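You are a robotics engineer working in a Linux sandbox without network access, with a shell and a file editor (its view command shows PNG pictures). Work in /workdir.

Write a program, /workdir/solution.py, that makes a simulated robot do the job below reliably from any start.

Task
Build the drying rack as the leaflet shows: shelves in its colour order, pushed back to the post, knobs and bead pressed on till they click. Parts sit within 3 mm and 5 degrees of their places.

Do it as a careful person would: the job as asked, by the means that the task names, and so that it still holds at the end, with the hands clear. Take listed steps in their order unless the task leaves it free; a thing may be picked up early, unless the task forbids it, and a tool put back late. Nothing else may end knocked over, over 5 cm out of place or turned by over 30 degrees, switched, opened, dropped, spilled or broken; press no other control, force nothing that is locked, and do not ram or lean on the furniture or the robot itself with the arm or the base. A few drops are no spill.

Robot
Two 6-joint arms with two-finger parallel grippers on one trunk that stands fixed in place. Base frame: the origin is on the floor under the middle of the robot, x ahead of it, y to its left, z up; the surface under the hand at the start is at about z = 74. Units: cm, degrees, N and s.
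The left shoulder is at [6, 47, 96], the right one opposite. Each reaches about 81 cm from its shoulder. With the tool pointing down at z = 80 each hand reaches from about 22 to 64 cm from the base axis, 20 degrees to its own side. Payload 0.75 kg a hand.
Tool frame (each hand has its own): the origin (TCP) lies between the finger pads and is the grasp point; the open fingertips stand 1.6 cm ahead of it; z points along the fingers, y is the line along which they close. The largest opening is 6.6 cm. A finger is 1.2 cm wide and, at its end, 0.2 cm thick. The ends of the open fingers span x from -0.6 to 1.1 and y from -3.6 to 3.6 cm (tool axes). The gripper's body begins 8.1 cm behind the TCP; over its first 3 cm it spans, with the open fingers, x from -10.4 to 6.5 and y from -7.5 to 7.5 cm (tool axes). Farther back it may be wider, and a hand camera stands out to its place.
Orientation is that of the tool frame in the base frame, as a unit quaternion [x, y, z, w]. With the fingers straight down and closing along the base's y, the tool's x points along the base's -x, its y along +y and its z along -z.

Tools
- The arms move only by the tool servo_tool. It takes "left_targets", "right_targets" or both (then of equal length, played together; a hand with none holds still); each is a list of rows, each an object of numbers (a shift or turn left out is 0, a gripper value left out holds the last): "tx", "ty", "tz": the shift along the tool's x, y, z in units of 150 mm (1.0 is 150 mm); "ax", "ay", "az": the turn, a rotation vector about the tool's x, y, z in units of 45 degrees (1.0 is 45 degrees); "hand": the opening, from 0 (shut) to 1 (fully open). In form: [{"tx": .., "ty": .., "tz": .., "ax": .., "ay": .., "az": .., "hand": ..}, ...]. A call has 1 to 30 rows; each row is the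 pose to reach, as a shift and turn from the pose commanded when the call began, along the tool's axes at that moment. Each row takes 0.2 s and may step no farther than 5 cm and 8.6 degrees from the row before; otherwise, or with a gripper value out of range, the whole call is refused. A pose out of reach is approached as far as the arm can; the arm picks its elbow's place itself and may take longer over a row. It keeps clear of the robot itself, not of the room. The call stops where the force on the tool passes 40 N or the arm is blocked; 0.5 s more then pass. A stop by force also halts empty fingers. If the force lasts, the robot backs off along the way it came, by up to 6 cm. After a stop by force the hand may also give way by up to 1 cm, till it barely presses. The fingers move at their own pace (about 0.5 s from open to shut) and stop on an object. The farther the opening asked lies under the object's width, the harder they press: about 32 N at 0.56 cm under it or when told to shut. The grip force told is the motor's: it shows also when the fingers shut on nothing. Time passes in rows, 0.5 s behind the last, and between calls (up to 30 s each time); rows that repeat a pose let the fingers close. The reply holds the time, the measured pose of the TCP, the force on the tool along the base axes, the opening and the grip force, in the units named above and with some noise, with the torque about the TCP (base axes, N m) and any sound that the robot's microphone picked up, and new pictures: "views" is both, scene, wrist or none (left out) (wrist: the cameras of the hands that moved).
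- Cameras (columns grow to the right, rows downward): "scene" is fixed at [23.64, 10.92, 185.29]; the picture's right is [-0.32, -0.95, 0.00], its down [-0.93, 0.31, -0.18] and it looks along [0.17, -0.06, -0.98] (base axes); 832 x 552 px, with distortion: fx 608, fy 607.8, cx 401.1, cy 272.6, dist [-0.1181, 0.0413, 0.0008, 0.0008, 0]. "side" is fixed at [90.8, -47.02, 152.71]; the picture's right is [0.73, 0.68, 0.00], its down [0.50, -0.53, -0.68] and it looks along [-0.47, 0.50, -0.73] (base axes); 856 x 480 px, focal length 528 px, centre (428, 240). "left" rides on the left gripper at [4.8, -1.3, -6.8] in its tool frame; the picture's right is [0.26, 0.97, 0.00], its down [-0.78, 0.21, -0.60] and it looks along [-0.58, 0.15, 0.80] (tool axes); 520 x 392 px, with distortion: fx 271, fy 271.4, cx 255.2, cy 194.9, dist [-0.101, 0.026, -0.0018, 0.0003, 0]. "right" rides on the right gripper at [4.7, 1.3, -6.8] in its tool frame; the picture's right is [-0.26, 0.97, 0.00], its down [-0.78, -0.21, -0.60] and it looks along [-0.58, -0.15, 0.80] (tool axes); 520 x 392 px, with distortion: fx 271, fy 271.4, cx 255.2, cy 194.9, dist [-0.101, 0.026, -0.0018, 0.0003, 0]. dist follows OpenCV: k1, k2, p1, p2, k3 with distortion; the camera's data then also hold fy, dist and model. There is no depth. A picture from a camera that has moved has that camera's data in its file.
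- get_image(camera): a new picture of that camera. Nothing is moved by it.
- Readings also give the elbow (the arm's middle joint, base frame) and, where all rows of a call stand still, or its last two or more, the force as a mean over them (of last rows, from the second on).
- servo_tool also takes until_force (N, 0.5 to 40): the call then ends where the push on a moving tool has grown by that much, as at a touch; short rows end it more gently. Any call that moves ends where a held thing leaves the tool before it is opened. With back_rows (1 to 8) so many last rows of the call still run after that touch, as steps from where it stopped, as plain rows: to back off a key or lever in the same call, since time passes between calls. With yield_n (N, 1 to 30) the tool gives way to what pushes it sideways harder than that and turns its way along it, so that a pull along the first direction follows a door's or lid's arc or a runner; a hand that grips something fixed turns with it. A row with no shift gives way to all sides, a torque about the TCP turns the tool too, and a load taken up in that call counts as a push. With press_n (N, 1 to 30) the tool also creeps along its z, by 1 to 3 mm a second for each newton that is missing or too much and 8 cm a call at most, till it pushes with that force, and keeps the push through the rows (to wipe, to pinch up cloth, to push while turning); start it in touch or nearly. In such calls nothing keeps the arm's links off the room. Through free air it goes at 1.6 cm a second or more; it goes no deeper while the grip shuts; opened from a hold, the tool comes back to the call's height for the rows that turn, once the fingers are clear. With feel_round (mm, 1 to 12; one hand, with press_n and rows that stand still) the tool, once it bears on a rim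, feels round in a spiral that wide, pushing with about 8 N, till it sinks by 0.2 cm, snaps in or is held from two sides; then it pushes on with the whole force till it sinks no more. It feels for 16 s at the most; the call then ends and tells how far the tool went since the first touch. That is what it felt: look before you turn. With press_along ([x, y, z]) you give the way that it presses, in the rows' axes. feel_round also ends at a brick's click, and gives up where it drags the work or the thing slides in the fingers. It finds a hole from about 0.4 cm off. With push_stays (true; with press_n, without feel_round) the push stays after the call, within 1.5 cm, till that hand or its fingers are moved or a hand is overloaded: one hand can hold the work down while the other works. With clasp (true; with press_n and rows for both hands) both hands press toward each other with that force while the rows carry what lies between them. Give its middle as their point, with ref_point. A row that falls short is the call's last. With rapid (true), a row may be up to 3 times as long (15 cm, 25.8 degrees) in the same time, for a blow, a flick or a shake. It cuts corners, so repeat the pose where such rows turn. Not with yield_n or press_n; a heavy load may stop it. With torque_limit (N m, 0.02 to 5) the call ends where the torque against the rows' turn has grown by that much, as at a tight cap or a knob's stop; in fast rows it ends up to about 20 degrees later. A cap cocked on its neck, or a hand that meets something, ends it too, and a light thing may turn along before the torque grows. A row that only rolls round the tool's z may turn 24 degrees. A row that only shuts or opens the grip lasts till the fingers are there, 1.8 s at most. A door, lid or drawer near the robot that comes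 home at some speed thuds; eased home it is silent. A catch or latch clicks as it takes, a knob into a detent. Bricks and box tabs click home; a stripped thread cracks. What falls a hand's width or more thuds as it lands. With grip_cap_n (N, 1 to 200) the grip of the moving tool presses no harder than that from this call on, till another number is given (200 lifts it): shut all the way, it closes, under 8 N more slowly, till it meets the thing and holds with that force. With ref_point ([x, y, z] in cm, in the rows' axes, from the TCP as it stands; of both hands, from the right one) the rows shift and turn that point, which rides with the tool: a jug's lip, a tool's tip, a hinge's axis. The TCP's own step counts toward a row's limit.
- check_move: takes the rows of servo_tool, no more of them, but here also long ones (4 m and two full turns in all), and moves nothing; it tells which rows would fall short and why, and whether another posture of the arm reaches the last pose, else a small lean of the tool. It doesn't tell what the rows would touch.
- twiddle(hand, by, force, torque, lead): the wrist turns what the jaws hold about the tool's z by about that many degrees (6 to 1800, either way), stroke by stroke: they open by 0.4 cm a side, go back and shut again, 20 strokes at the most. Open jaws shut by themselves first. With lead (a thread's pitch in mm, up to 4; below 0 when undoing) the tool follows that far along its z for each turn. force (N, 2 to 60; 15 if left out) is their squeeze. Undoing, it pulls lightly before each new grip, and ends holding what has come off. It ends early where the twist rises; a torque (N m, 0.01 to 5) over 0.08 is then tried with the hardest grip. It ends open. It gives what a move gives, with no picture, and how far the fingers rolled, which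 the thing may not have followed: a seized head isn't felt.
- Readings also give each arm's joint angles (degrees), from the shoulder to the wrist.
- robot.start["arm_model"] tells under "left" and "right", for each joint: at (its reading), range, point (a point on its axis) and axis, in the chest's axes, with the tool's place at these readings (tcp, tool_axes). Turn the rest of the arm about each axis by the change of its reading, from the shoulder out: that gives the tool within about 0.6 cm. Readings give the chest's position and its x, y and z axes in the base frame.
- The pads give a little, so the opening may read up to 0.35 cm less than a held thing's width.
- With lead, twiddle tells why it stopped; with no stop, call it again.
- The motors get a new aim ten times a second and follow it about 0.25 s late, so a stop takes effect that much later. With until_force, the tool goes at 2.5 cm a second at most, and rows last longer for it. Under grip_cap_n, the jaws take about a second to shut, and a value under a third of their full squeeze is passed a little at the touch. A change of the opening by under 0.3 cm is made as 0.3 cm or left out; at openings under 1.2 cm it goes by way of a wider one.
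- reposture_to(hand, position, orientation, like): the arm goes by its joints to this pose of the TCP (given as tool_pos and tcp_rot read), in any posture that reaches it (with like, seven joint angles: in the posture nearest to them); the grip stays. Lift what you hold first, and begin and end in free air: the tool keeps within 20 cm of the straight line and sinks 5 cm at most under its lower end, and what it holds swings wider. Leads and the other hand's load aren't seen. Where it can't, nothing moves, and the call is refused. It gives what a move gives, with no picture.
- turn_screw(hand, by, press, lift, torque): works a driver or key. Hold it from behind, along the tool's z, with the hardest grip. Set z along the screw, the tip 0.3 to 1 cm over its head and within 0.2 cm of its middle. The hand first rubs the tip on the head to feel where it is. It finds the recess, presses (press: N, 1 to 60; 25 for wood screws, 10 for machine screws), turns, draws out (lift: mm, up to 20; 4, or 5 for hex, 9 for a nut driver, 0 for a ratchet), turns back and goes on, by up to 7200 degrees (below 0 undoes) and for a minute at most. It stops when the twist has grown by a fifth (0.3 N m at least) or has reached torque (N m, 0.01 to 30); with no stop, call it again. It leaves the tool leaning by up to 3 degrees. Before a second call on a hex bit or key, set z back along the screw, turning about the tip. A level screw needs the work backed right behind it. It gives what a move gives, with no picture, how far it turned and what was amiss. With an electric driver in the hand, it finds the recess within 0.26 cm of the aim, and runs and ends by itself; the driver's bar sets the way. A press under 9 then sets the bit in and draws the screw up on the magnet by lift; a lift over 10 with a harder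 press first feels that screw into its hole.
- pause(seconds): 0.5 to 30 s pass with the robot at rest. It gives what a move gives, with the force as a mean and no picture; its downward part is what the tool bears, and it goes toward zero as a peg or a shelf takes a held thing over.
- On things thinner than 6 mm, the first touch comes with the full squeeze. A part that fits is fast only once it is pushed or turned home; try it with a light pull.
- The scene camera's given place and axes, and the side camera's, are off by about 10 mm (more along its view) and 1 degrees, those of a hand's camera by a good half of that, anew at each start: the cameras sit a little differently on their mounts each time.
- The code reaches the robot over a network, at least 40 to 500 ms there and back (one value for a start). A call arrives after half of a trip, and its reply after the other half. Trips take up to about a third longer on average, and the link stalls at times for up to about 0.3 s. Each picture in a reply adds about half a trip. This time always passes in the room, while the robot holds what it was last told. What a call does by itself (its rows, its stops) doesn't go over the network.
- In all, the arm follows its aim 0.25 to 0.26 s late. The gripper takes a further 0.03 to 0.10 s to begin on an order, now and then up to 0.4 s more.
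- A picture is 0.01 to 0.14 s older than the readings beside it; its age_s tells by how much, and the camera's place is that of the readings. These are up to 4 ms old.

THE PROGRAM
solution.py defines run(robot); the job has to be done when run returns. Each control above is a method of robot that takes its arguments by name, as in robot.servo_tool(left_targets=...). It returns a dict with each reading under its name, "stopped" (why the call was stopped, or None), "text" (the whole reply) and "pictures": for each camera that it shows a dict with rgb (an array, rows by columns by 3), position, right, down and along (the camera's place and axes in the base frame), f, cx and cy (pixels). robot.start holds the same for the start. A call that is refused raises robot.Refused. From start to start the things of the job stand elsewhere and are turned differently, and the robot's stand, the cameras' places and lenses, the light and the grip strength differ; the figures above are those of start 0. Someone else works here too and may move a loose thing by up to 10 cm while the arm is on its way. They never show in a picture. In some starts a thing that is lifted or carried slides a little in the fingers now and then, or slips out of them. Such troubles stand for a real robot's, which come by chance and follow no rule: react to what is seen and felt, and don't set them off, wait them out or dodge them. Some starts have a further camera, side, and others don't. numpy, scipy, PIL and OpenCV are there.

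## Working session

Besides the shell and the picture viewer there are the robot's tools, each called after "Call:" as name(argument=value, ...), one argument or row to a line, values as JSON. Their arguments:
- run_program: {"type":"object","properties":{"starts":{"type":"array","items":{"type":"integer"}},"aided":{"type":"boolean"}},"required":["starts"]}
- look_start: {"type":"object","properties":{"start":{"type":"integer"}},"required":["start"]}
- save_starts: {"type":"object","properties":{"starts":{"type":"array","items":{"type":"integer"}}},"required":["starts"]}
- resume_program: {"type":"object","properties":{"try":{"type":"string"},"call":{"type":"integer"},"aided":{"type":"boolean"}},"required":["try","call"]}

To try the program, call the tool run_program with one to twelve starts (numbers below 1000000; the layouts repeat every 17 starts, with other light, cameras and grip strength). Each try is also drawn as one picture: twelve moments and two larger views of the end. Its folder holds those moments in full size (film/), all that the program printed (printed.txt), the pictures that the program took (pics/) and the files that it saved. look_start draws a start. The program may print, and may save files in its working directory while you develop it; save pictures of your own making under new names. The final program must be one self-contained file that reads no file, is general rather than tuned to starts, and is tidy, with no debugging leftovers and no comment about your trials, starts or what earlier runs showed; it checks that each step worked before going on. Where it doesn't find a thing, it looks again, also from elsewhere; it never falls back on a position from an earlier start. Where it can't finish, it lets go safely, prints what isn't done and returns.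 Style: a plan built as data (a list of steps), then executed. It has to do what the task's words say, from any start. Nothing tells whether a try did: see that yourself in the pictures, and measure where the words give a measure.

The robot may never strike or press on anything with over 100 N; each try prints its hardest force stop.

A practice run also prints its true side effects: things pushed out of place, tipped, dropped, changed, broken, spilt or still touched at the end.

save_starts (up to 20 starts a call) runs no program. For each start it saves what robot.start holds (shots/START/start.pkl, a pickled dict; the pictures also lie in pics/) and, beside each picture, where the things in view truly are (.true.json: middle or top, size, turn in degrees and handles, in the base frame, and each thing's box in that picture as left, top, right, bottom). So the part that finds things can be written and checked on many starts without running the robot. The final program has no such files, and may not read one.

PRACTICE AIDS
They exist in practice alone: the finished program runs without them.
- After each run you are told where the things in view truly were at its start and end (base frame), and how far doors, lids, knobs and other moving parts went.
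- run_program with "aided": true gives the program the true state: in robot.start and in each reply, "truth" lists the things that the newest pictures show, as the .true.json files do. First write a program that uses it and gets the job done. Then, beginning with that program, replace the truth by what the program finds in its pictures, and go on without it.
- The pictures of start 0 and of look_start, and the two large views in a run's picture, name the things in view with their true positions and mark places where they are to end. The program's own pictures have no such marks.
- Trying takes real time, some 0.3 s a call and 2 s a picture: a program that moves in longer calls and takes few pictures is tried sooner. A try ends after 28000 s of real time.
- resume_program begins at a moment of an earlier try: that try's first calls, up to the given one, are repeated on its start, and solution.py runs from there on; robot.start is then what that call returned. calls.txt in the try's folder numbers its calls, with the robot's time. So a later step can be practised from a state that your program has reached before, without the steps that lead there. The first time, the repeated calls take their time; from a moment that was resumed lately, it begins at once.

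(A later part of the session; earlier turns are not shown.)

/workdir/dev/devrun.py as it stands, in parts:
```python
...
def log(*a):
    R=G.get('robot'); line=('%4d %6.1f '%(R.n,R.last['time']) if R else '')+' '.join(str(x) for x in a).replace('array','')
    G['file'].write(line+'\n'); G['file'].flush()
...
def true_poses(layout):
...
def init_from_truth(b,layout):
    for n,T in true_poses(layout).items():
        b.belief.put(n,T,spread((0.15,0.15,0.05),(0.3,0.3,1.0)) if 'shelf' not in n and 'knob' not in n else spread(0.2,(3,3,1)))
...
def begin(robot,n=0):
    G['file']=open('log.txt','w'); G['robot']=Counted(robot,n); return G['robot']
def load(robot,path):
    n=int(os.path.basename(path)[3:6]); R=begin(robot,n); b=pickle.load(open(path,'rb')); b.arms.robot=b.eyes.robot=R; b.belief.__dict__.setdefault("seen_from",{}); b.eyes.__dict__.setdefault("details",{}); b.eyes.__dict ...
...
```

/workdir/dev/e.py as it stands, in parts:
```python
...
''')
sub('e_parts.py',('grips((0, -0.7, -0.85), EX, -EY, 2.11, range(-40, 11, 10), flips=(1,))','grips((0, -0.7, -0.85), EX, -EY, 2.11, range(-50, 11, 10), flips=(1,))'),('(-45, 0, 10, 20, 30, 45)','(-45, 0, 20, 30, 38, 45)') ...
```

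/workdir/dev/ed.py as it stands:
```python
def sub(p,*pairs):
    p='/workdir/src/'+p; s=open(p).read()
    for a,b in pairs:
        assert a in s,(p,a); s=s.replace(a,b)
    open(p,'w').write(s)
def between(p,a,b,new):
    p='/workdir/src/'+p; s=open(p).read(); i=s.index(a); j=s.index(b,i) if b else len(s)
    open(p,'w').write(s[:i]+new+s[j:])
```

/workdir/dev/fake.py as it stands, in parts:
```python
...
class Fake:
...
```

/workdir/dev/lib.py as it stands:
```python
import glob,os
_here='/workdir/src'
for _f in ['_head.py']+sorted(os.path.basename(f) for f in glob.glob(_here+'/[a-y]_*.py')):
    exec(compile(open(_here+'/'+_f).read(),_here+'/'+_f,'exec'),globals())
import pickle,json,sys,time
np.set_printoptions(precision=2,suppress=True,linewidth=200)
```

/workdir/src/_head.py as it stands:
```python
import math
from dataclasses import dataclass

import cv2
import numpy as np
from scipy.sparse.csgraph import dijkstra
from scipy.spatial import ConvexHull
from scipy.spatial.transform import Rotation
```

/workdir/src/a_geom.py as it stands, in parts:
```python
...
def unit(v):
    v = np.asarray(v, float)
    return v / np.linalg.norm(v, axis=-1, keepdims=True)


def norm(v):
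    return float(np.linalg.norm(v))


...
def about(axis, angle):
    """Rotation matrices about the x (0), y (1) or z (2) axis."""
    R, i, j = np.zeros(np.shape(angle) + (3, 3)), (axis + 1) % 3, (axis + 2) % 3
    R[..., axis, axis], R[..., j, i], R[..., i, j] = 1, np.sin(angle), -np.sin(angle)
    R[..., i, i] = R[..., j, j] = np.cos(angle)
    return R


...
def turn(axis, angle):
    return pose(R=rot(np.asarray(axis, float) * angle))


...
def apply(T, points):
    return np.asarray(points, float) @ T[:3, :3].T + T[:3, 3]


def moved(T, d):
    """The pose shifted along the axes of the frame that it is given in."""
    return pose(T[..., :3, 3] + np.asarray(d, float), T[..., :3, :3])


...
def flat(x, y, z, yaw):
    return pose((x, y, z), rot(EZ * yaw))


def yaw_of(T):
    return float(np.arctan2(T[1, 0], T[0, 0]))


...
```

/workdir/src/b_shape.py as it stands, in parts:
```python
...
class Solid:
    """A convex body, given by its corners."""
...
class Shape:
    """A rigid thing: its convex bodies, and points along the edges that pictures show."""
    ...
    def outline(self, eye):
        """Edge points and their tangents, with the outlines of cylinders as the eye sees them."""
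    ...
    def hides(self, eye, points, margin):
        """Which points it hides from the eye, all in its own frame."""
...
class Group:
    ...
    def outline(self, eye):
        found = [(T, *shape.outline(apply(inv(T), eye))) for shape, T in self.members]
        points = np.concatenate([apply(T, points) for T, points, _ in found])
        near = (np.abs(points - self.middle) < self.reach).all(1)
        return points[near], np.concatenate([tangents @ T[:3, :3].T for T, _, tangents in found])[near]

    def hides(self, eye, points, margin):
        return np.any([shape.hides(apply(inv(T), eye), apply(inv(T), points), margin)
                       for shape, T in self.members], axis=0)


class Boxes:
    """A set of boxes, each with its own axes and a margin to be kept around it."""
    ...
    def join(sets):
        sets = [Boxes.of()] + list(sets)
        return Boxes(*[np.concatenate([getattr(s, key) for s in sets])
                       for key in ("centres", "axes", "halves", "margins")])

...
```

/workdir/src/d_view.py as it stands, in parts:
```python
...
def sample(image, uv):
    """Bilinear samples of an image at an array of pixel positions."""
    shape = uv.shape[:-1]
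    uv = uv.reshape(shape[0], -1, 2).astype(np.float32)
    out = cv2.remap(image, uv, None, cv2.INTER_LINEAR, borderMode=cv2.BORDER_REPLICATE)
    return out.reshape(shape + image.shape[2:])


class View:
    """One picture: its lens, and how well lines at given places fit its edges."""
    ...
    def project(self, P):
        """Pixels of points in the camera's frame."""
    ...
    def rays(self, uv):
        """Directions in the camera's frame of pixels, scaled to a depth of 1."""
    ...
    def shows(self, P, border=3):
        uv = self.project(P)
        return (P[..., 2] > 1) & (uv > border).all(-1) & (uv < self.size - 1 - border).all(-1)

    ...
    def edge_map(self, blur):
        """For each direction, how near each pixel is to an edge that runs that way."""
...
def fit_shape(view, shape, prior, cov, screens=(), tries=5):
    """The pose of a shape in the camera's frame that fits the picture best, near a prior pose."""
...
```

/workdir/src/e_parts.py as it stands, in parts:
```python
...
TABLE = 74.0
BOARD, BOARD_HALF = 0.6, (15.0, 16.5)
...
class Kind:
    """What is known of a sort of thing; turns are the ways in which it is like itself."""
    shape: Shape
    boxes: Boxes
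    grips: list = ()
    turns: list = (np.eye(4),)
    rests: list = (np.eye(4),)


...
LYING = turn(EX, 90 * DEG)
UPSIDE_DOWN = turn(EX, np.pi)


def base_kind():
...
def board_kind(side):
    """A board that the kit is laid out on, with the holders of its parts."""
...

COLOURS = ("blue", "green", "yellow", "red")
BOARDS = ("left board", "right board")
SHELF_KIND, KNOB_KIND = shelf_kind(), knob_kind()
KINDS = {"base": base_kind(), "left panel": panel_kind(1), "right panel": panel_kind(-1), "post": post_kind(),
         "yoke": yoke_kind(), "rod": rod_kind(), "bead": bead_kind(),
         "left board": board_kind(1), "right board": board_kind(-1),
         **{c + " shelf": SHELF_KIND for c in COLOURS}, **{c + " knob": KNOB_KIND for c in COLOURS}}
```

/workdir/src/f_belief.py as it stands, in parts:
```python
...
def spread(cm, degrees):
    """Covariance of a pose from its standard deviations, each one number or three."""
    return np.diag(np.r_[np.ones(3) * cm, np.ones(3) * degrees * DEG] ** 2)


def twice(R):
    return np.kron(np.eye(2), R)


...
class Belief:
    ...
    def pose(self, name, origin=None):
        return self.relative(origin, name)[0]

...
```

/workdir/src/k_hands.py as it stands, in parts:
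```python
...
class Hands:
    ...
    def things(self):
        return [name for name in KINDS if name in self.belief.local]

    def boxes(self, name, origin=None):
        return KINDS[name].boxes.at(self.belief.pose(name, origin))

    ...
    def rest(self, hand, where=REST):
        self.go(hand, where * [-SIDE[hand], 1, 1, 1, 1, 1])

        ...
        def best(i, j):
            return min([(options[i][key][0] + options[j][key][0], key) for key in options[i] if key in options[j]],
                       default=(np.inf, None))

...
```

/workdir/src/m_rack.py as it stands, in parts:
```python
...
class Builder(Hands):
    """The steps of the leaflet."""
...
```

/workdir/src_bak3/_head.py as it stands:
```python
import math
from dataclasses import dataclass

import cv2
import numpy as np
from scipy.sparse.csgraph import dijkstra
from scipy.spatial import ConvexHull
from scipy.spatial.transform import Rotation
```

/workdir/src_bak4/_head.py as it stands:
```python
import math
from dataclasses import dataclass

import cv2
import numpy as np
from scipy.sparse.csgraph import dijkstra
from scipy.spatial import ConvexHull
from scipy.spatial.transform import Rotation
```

View /tmp/m.png

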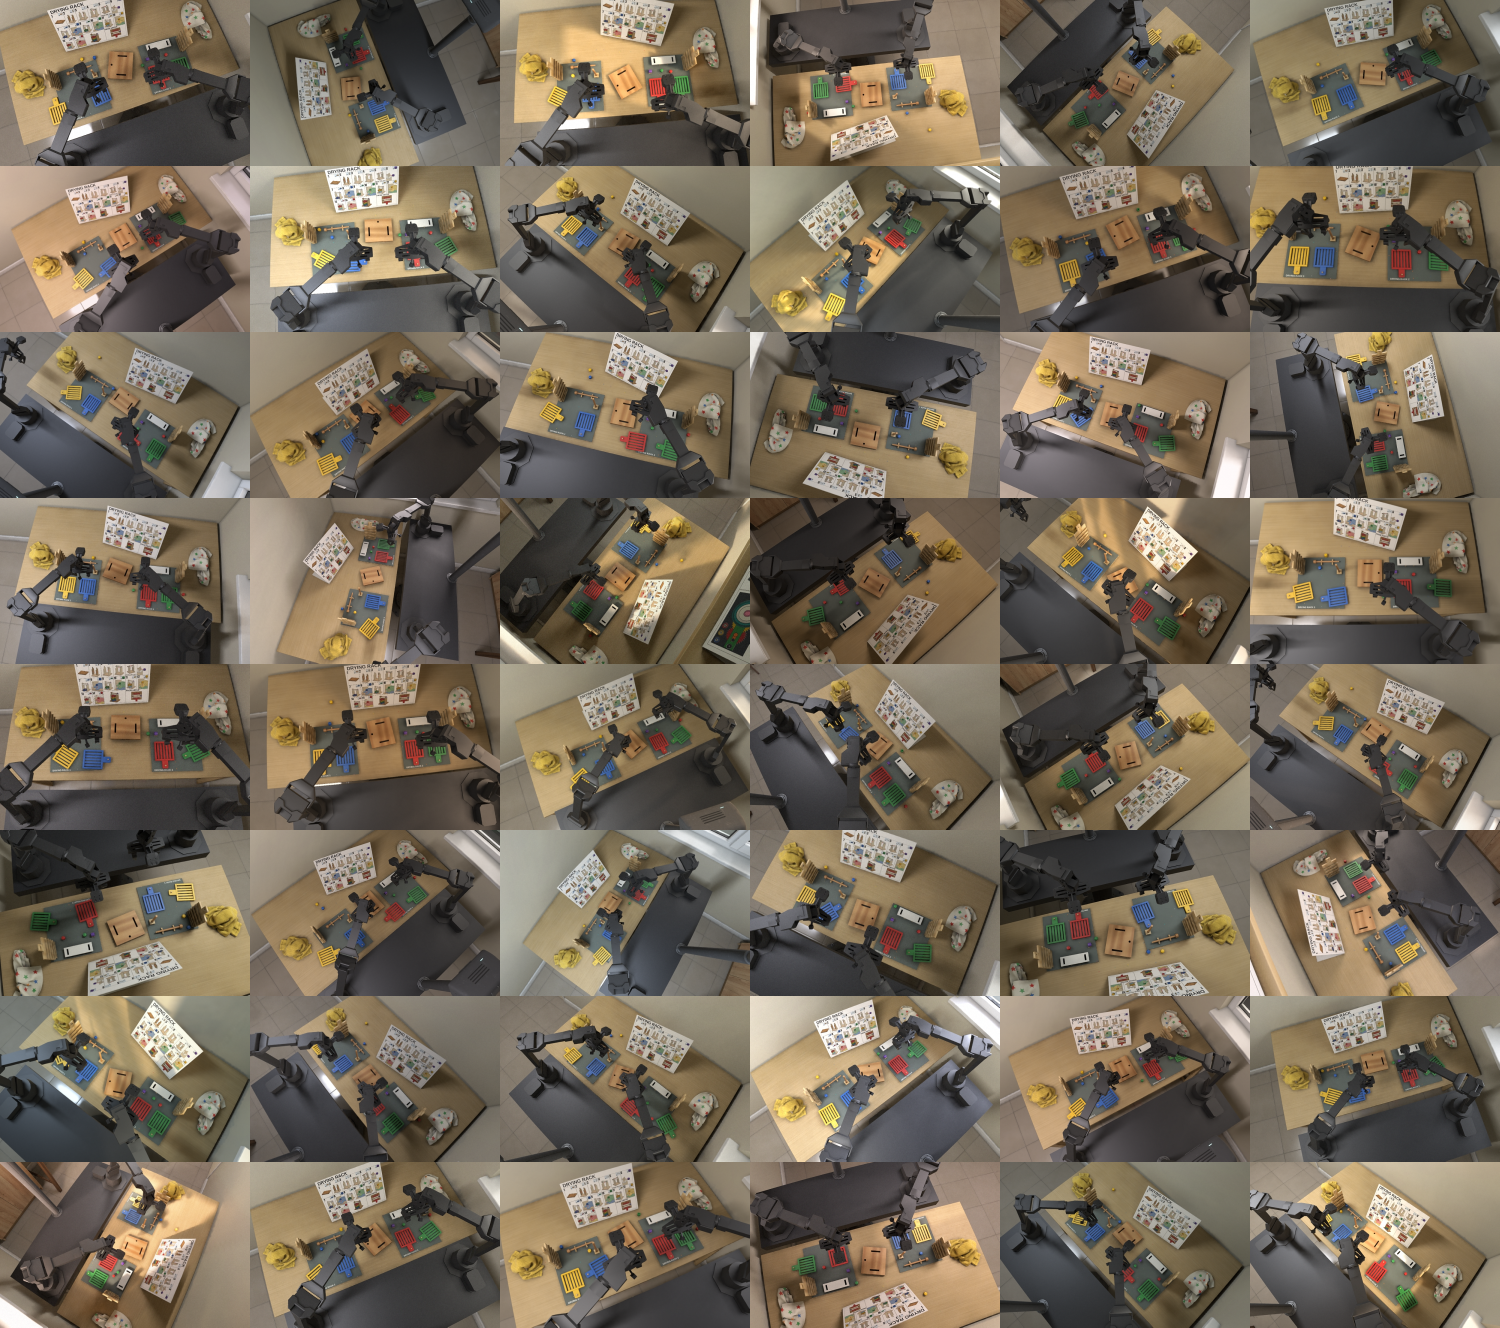

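```bash
cd /workdir/dev && cat > det.py <<'E'
from fake import *
STARTS=[s for s in range(51) if s!=48]
def still(s):
    F=Fake(s); os.makedirs('/tmp/dt',exist_ok=True); os.chdir('/tmp/dt'); R=begin(F); lib.find_mount=lambda h,s:(CAMERA_MOUNT[h],1); lib.trace=lambda *a:None
    b=Builder(R); views={}
    def picture(c):
        if c not in views: views[c]=View(F.start['pictures'][c])
        return views[c]
    b.eyes.picture=picture
    return b
_T={}
def truth(s):
    if s%17 not in _T: _T[s%17]=true_poses(s%17)
    return _T[s%17]
E
cat > t30.py <<'E'
from det import *
out={}
for s in STARTS:
    b=still(s); init_from_truth(b,s%17); v=b.eyes.picture('scene')
    big=[n for n in b.things() if 'knob' not in n and n!='bead']
    for n in big: b.eyes.see('scene',v,n)
    C=b.belief.pose('scene camera'); back=inv(C); arms=Boxes.join([b.arm(h) for h in SIDE]); row={}
    def col(P,n):
        Q=apply(back,P); ok=v.shows(Q)&~arms.hides(C[:3,3],P,1.0)
        for o in b.things():
            if o!=n and o not in BOARDS: ok&=~b.boxes(o).hides(C[:3,3],P,0.2)
        if ok.mean()>0.3: row[n]=np.median(sample(v.image,v.project(Q[ok])[None])[0],0)
    g=np.array([(x,y,0) for x in np.linspace(-1,1,9) for y in np.linspace(-1,1,9)])
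    for n in b.things():
        P={'base':g*[4,4,0],'yoke':g*[4,2,0]+EZ*.43,'shelf':g*[1,0.8,0]+[0,-6.5,0.82],'knob':g*0.3+EZ*0.6,'bead':g*0.3+EY*0.8,'board':g*[13,13,0]+EZ*.6}.get(n.split()[-1])
        if P is not None: col(apply(b.belief.pose(n),P),n)
    col(g*[15,9,0]+[45,b.belief.pose('left board')[1,3]-29,74],'table')
    out[s]=row,C
pickle.dump(out,open('/workdir/dev/cols.pkl','wb'))
E
time python t30.py; cat > t31.py <<'E'
from lib import *
out=pickle.load(open('/workdir/dev/cols.pkl','rb'))
def lc(c): l=np.log(c+12); return np.array([l[0]-l[1],l[2]-l[1],l.mean()])
for n in out[0][0].keys()|out[5][0].keys()|out[12][0].keys():
    A=np.array([lc(r[n]) for r,_ in out.values() if n in r]); B=np.array([lc(r[n])-lc(r['table']) for r,_ in out.values() if n in r and 'table' in r])
    H=np.array([cv2.cvtColor(r[n][None,None].astype(np.float32)/255,cv2.COLOR_RGB2HSV)[0,0] for r,_ in out.values() if n in r]); H[:,0]=(H[:,0]+30)%360-30
    print('%-13s'%n,len(A),'abs',np.median(A,0)[:2],A.std(0)[:2],'rel',np.median(B,0),B.std(0),'hue',np.percentile(H[:,0],[0,5,50,95,100]).round(),'sat',np.percentile(H[:,1],[0,5,50,100]))
E
python t31.py | sort
```

```text
base          44 abs [ 0.28 -0.37] [0.04 0.05] rel [ 0.12 -0.08 -0.05] [0.02 0.03 0.07] hue [25. 27. 29. 32. 33.] sat [0.44 0.45 0.52 0.62]
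bead          38 abs [0.29 0.56] [0.05 0.06] rel [ 0.14  0.84 -0.21] [0.04 0.06 0.12] hue [259. 261. 269. 281. 284.] sat [0.33 0.4  0.47 0.52]
blue knob     43 abs [-0.38  0.45] [0.07 0.05] rel [-0.53  0.75 -0.2 ] [0.06 0.05 0.14] hue [215. 215. 219. 221. 222.] sat [0.45 0.49 0.61 0.67]
blue shelf    30 abs [-0.31  0.43] [0.07 0.05] rel [-0.46  0.72 -0.07] [0.06 0.04 0.09] hue [215. 216. 220. 222. 222.] sat [0.41 0.47 0.56 0.66]
green knob    42 abs [-0.56 -0.5 ] [0.06 0.06] rel [-0.72 -0.22 -0.39] [0.05 0.04 0.06] hue [112. 116. 123. 130. 133.] sat [0.39 0.41 0.48 0.54]
green shelf   28 abs [-0.55 -0.5 ] [0.06 0.06] rel [-0.69 -0.2  -0.49] [0.05 0.05 0.16] hue [113. 115. 122. 131. 133.] sat [0.39 0.41 0.47 0.55]
left board    28 abs [-0.03 -0.05] [0.04 0.04] rel [-0.2   0.24 -0.21] [0.02 0.02 0.05] hue [ 32.  42.  99. 183. 193.] sat [0.03 0.05 0.08 0.14]
red knob      23 abs [ 0.97 -0.08] [0.1  0.05] rel [ 0.82  0.21 -0.46] [0.11 0.03 0.27] hue [1. 2. 3. 5. 8.] sat [0.53 0.64 0.7  0.81]
red shelf     30 abs [ 0.98 -0.07] [0.07 0.04] rel [ 0.82  0.22 -0.37] [0.07 0.02 0.07] hue [-1.  1.  2.  4.  5.] sat [0.61 0.62 0.7  0.75]
right board   27 abs [-0.03 -0.07] [0.04 0.03] rel [-0.18  0.22 -0.5 ] [0.02 0.02 0.11] hue [ 21.  38.  83. 154. 189.] sat [0.05 0.05 0.09 0.19]
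table         38 abs [ 0.16 -0.29] [0.03 0.03] rel [0. 0. 0.] [0. 0. 0.] hue [31. 32. 36. 41. 43.] sat [0.32 0.34 0.39 0.48]
yellow knob   42 abs [ 0.21 -1.07] [0.04 0.16] rel [ 0.06 -0.77  0.  ] [0.05 0.17 0.12] hue [40. 41. 44. 47. 53.] sat [0.48 0.7  0.77 0.85]
yellow shelf  29 abs [ 0.17 -0.81] [0.05 0.15] rel [ 0.02 -0.49  0.24] [0.06 0.14 0.13] hue [41. 42. 44. 51. 60.] sat [0.42 0.5  0.66 0.75]
yoke          38 abs [ 0.03 -0.05] [0.03 0.03] rel [-0.13  0.24  0.28] [0.01 0.02 0.12] hue [ 24.  25.  39.  76. 209.] sat [0.02 0.04 0.1  0.21]
real	1m1.526s
user	1m10.940s
sys	0m1.852s
```

```bash
cd /workdir/dev && cat > t32.py <<'E'
from det import *
out=pickle.load(open('/workdir/dev/cols.pkl','rb')); done=False
for s in (0,2,3,4,8,9,12,14,16,18,21,29,39,43):
    st=pickle.load(open(f'/workdir/shots/{s}/start.pkl','rb')); v=View(st['pictures']['scene']); C=out[s][1]
    g=v.image.min(2); uv=v.project(apply(inv(C),np.array([[75,y,85.] for y in range(-25,26,2)]))); lev=np.percentile(sample(g,uv[None]),85)
    m=cv2.morphologyEx((g>0.8*lev).astype(np.uint8),cv2.MORPH_CLOSE,np.ones((5,5))); m=cv2.morphologyEx(m,cv2.MORPH_OPEN,np.ones((5,5)))
    cs=cv2.findContours(m,cv2.RETR_EXTERNAL,cv2.CHAIN_APPROX_NONE)[0]
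    c=max(cs,key=lambda c:sum(cv2.pointPolygonTest(c,tuple(map(float,p)),False)>0 for p in uv)); q=cv2.approxPolyDP(cv2.convexHull(c),12,True)[:,0].astype(float)
    if len(q)!=4: print(s,len(q)); continue
    r=v.rays(q); best=None
    for k in range(4):
        obj=np.roll(np.array([(-21,-14.85,0),(21,-14.85,0),(21,14.85,0),(-21,14.85,0.)])[::-1],k,0)
        ok,rv,tv=cv2.solvePnP(obj,r[:,:2].copy(),np.eye(3),None,flags=cv2.SOLVEPNP_IPPE); T=pose(tv[:,0],rot(rv[:,0])); e=norm(v.project(apply(T,obj))-q)
        W=C@T
        if W[2,1]>0 and(best is None or e<best[0]): best=e,W,T
    e,W,T=best; print(s,round(e,1),W[:3,3],'tilt',round(np.arcsin(W[2,1])/DEG),'yaw',round(yaw_of(W)/DEG),'bottom',apply(W,[(-21,-14.85,0),(21,-14.85,0)])[:,2])
    if s==2:
        x,y=np.meshgrid(np.arange(-21,21,0.05),np.arange(14.85,-14.85,-0.05)); cv2.imwrite('/tmp/m.png',sample(v.rgb,v.project(apply(T,np.dstack([x,y,0*x]))))[...,::-1])
E
python t32.py
```

```text
0 5
2 5
3 5
4 5
8 5
9 5
12 5
14 5
16 5
18 1.6 [73.16 -4.49 86.75] tilt 59 yaw -103 bottom [73.7  74.25]
21 5
29 5
39 5
43 5
```

View /tmp/m.png

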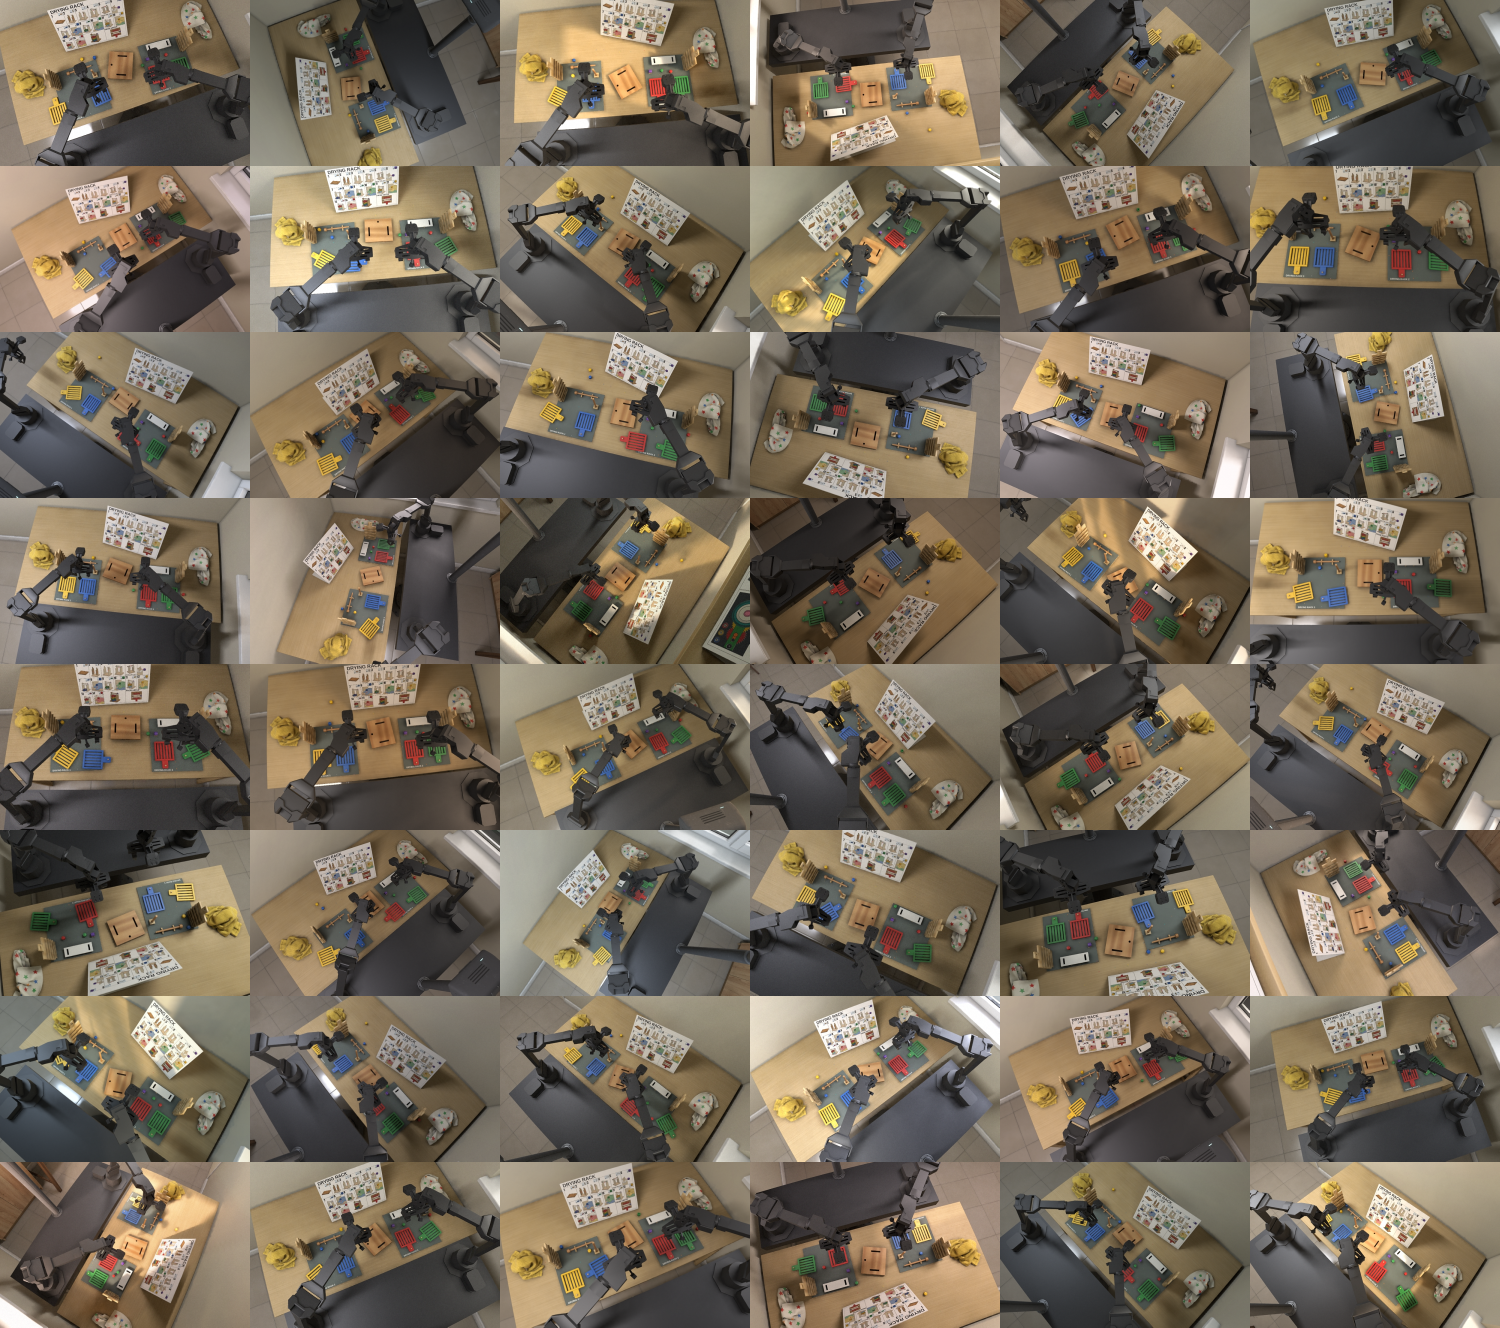

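```bash
cd /workdir/dev && python - <<'E'
from ed import *
sub('e_parts.py',('''    """What is known of a sort of thing; turns are the ways in which it is like itself."""
    shape: Shape''','''    """What is known of a sort of thing: turns are the ways in which it is like itself, rests those in which it can lie."""
    shape: Shape'''),
('''COLOURS = ("blue", "green", "yellow", "red")
BOARDS''','''def leaflet_kind():
    """The leaflet leans on its stand, with the middle of its lower edge at the origin."""
    corners = apply(LEANING, [(-21, 0, 0), (21, 0, 0), (21, 29.7, 0), (-21, 29.7, 0)])
    shape = Shape([], lines=zip(corners, np.roll(corners, 1, 0)), blank=[Solid([*corners, *corners + EY * 0.2])])
    return Kind(shape, Boxes.join([Boxes.of((-21, 21, 0, 29.7, -3, 0), margin=1.0).at(LEANING), Boxes.of((-21, 21, 9, 20, 0, 16))]))


TINTS = {"blue": (-0.35, 0.44), "green": (-0.55, -0.5), "yellow": (0.2, -0.95), "red": (0.97, -0.08), "bead": (0.29, 0.56),
         "base": (0.28, -0.37), "rod": (0.28, -0.37), "post": (0.24, -0.35), "panel": (0.2, -0.33), "yoke": (0.03, -0.05),
         "board": (-0.03, -0.06), "table": (0.16, -0.29)}
COLOURS = ("blue", "green", "yellow", "red")
BOARDS'''),
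('''"right board": board_kind(-1),
''','''"right board": board_kind(-1), "leaflet": leaflet_kind(),
'''),
('''UPSIDE_DOWN = turn(EX, np.pi)
''','''UPSIDE_DOWN = turn(EX, np.pi)
LEANING = turn(EX, 61 * DEG)
'''))
open('/workdir/src/j_find.py','w').write('''# ------------------------------------------------------------------ finding

CELL = 0.2
PLAN = np.dstack(np.meshgrid(np.arange(22, 92, CELL), np.arange(-76, 76, CELL), indexing="ij"))
FACING = -90 * DEG


def tint(rgb):
    """A colour apart from its brightness: its red and its blue against its green."""
    level = np.log(rgb + 12.0)
    return level[..., [0, 2]] - level[..., [1]]


def alike(rgb, name):
    """How near colours are to a thing's, from 0 to 1; paler and deeper shades count as nearer than other hues."""
    wanted = next(np.array(TINTS[word]) for word in name.split() if word in TINTS)
    (a, b), depth = unit(wanted), norm(wanted)
    apart = (tint(rgb) - wanted) @ [[a, -b], [b, a]] / (0.08 + depth * np.array([0.2, 0.1]))
    return np.exp(-0.5 * (apart ** 2).sum(-1)).astype(np.float32)


def is_small(name):
    return KINDS[name].shape.radius < 2


def plan_of(view, camera, height):
    """A picture redrawn as a plan of the table at some height; it is black where the picture ends."""
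    P = apply(inv(camera), np.dstack([PLAN, np.full(PLAN.shape[:2], height)]))
    return View({"rgb": sample(view.rgb, view.project(P)) * view.shows(P)[..., None], "f": 1, "cx": 0, "cy": 0})


def from_above(shape, rest):
    """The level edges of a lying shape as seen from above, their tangents, and points spread over its top."""
    eye = apply(inv(rest), EZ * 500)
    points, tangents = shape.outline(eye)
    seen = np.flatnonzero(~shape.hides(eye, points, -0.025) & (np.abs(tangents @ rest[2, :3]) < 0.5))
    seen = seen[::len(seen) // 110 + 1]
    corners = apply(rest, shape.corners)
    inner = np.random.default_rng(0).uniform(corners.min(0), corners.max(0), (400, 3)) * [1, 1, 0] - EZ
    inner = inner[shape.hides(eye, apply(inv(rest), inner), -0.1)][:40]
    return apply(rest, points[seen]), tangents[seen] @ rest[:3, :3].T, inner


def peaks(scores, count, apart):
    """The places in a map of the highest scores that lie so many cells apart."""
    scores = scores.copy()
    for _ in range(count):
        i, j = np.unravel_index(scores.argmax(), scores.shape)
        yield i, j
        scores[max(i - apart, 0):i + apart + 1, max(j - apart, 0):j + apart + 1] = -np.inf


def sweep_outline(view, camera, name, rest, yaws, count):
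    """Slide a lying thing's outline and colour over the table: the best scores, places (a point of its top) and yaws."""
    shape, pad = KINDS[name].shape, 130
    points, tangents, inner = from_above(shape, rest)
    middle = np.r_[apply(rest, shape.centre)[:2], np.median(points[:, 2])]
    height = TABLE + middle[2] + (0 if name in BOARDS else BOARD / 2)
    plan = plan_of(view, camera, height)
    maps = np.concatenate([plan.edge_map(2) / len(points), [alike(plan.image, name) * plan.rgb.any(2) * 0.4 / len(inner)]])
    maps = np.pad(maps, ((0, 0), (pad, pad), (pad, pad)))
    maps = {(i, j): maps[:, i::2, j::2].copy() for i in (0, 1) for j in (0, 1)}
    rows, columns = PLAN[::2, ::2].shape[:2]
    best, turned = np.zeros((2, rows, columns), np.float32)
    for yaw in np.arange(*yaws, 0.5 / shape.radius):
        R = about(2, yaw)
        bins = np.round((np.pi - yaw - np.arctan2(tangents[:, 1], tangents[:, 0])) / np.pi * View.BINS).astype(int) % View.BINS
        cells = np.round((np.r_[points, inner] - middle) @ R[:2].T / CELL).astype(int) + pad
        total = np.zeros_like(best)
        for k, (i, j) in zip([*bins, *[View.BINS] * len(inner)], cells):
            total += maps[i % 2, j % 2][k, i // 2:i // 2 + rows, j // 2:j // 2 + columns]
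        turned[total > best] = yaw
        best = np.maximum(best, total)
    return [(best[i, j], np.r_[PLAN[2 * i, 2 * j], height], turn(EZ, turned[i, j]) @ moved(rest, -middle), middle[2])
            for i, j in peaks(best, count, int(shape.radius))]


def sweep_colour(view, camera, name, count):
    """The places on the table that are most like a small spot of a thing's colour, with their scores."""
    plan = plan_of(view, camera, TABLE + 1.5)
    far = np.hypot(*np.mgrid[-12:13, -12:13]) * CELL
    core, ring = far < 0.85, (far > 1.7) & (far < 2.3)
    scores = cv2.filter2D(alike(plan.image, name), -1, core / core.sum() - 1.3 * ring / ring.sum())
    scores = cv2.GaussianBlur(scores, (0, 0), 1.2)
    return [(scores[i, j], np.r_[PLAN[i, j], TABLE + 1.5]) for i, j in peaks(scores, count, 9)]


def sweep_leaflet(view, camera):
    """The pose at which the leaflet's rim is brightest against what lies round it."""
    sheet = KINDS["leaflet"].shape
    points, tangents = sheet.points[::20], sheet.tangents[::20]
    outward = np.cross(LEANING[:3, 2], tangents)
    white = np.log(cv2.GaussianBlur(cv2.dilate(view.image.min(2), np.ones((3, 3))), (0, 0), 1.5) + 12)
    grid = np.array([(x, y, TABLE) for x in np.arange(54, 84, 1.2) for y in np.arange(-36, 36, 1.2)])
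    best = (-np.inf, None)
    for yaw in FACING + np.arange(-39, 40, 3) * DEG:
        rims = [apply(inv(camera), grid[:, None] + (points + outward * side) @ about(2, yaw).T) for side in (-1.0, 1.5)]
        inside, outside = [sample(white, view.project(P)) for P in rims]
        seen = view.shows(rims[1])
        scores = (np.clip(inside - outside, -0.35, 0.35) * seen).sum(1) / np.sqrt(seen.sum(1) + 10)
        if scores.max() > best[0]:
            best = scores.max(), flat(*grid[scores.argmax()], yaw)
    return best[1]
''')
E
cat > t33.py <<'E'
from det import *
out=pickle.load(open('/workdir/dev/cols.pkl','rb'))
for s in STARTS[int(sys.argv[1])::2]:
    st=pickle.load(open(f'/workdir/shots/{s}/start.pkl','rb')); v=View(st['pictures']['scene']); C=out[s][1]; t0=time.time()
    T=sweep_leaflet(v,C); t1=time.time(); ax=twice(C[:3,:3].T)
    m=fit_shape(v,KINDS['leaflet'].shape,inv(C)@T,ax@spread((1,1,0.3),(0.3,1.5,2.5))@ax.T); W=C@m.pose
    print(s%17,s,'%.1fs'%(t1-t0),'sup %.2f n %d'%(m.support,len(m.points)),W[:3,3],'yaw %.0f'%(yaw_of(W)/DEG),'tilt %.1f'%(np.arcsin((W@LEANING)[2,1])/DEG))
    if s in(2,3,21,40):
        x,y=np.meshgrid(np.arange(-21,21,0.07),np.arange(29.7,0,-0.07)); cv2.imwrite('/tmp/l%d.png'%s,sample(v.rgb,v.project(apply(m.pose@LEANING,np.dstack([x,y,0*x]))))[...,::-1])
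E
(python t33.py 0 > /tmp/a.txt & python t33.py 1 > /tmp/b.txt; wait); cat /tmp/a.txt /tmp/b.txt | sort -n | awk '{printf "%s%s", $0, (NR%3?" | ":"\n")}' | sed 's/  */ /g; s/[0-9.]*s sup//g'; python -c "
import cv2,numpy as np
cv2.imwrite('/tmp/m2.png',np.hstack([cv2.imread('/tmp/l%d.png'%s) for s in (2,3)]))"
```

```text
0 0  0.96 n 203 [70.3 11.84 74.88] yaw -95 tilt 59.0 | 0 17  0.96 n 202 [70.36 11.82 74.61] yaw -94 tilt 58.5 | 0 34  0.94 n 162 [70.44 11.83 74.39] yaw -94 tilt 60.6
1 1  0.93 n 198 [65.09 -3.05 74.69] yaw -103 tilt 58.9 | 1 18  0.94 n 217 [65.01 -2.9 74.98] yaw -103 tilt 58.7 | 1 35  0.92 n 213 [65.09 -3.21 74.4 ] yaw -103 tilt 58.9
2 19  0.90 n 178 [73.31 0.15 74.76] yaw -107 tilt 58.7 | 2 2  0.95 n 171 [73.13 0.16 74.83] yaw -106 tilt 58.8 | 2 36  0.96 n 241 [73.09 0.1 74.98] yaw -107 tilt 58.9
3 20  0.93 n 203 [67.6 1.44 74.6 ] yaw -77 tilt 59.1 | 3 3  0.90 n 203 [67.6 1.34 74.77] yaw -77 tilt 59.4 | 3 37  0.94 n 217 [67.45 1.37 74.89] yaw -77 tilt 58.6
4 21  0.94 n 219 [65.17 0.19 74.88] yaw -79 tilt 59.1 | 4 38  0.93 n 212 [65.07 0.24 75.09] yaw -79 tilt 58.7 | 4 4  0.95 n 206 [65.13 0.2 74.85] yaw -79 tilt 59.1
5 22  0.96 n 229 [ 70.34 -12.8 74.74] yaw -101 tilt 58.8 | 5 39  0.94 n 216 [ 70.36 -12.73 74.84] yaw -101 tilt 58.6 | 5 5  0.96 n 191 [ 70.39 -12.75 74.7 ] yaw -101 tilt 58.7
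6 23  0.95 n 202 [70.61 -5.69 75.06] yaw -107 tilt 59.0 | 6 40  0.93 n 208 [70.63 -5.66 74.7 ] yaw -108 tilt 58.3 | 6 6  0.95 n 211 [70.58 -5.68 74.91] yaw -107 tilt 58.7
7 24  0.96 n 162 [70.92 3.54 74.35] yaw -87 tilt 61.0 | 7 41  0.96 n 212 [70.75 3.5 74.71] yaw -87 tilt 58.7 | 7 7  0.90 n 193 [70.97 3.49 74.37] yaw -87 tilt 61.4
8 25  0.92 n 184 [64.68 1.05 74.18] yaw -89 tilt 60.9 | 8 42  0.93 n 212 [64.58 1.04 74.89] yaw -89 tilt 59.0 | 8 8  0.94 n 223 [64.52 1.16 75.02] yaw -89 tilt 58.9
9 26  0.86 n 207 [64.64 -3.99 74.77] yaw -88 tilt 58.3 | 9 43  0.91 n 218 [64.7 -4.05 74.59] yaw -88 tilt 58.2 | 9 9  0.92 n 219 [64.69 -4. 74.99] yaw -88 tilt 59.1
10 10  0.96 n 207 [69.33 -0.05 74.88] yaw -92 tilt 58.7 | 10 27  0.92 n 208 [69.44 -0.08 74.99] yaw -92 tilt 59.1 | 10 44  0.95 n 259 [69.2 -0.07 74.92] yaw -92 tilt 58.4
11 11  0.89 n 176 [64.45 1.18 74.27] yaw -85 tilt 60.9 | 11 28  0.94 n 215 [64.41 1.12 74.91] yaw -84 tilt 59.0 | 11 45  0.94 n 180 [64.42 1.16 74.89] yaw -84 tilt 59.2
12 12  0.94 n 211 [ 72.59 -13.51 74.88] yaw -81 tilt 58.8 | 12 29  0.94 n 211 [ 72.6 -13.53 74.83] yaw -81 tilt 58.7 | 12 46  0.96 n 213 [ 72.51 -13.58 74.56] yaw -81 tilt 58.5
13 13  0.85 n 214 [63.49 -5.2 75.02] yaw -86 tilt 59.0 | 13 30  0.88 n 253 [63.67 -5.25 75.05] yaw -86 tilt 59.3 | 13 47  0.93 n 208 [63.55 -5.29 74.95] yaw -86 tilt 58.7
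14 14  0.89 n 230 [66.91 -9.57 74.95] yaw -107 tilt 59.0 | 14 31  0.94 n 205 [67.02 -9.58 74.71] yaw -108 tilt 58.7 | 15 15  0.96 n 188 [67.69 -6.49 74.95] yaw -95 tilt 59.3
15 32  0.95 n 177 [67.57 -6.5 74.59] yaw -96 tilt 58.5 | 15 49  0.90 n 198 [67.61 -6.53 74.76] yaw -95 tilt 59.0 | 16 16  0.95 n 210 [72.6 5.91 74.65] yaw -85 tilt 58.7
16 33  0.95 n 194 [72.56 5.85 74.63] yaw -85 tilt 58.5 | 16 50  0.96 n 214 [72.54 5.91 74.72] yaw -85 tilt 58.6 | 
```

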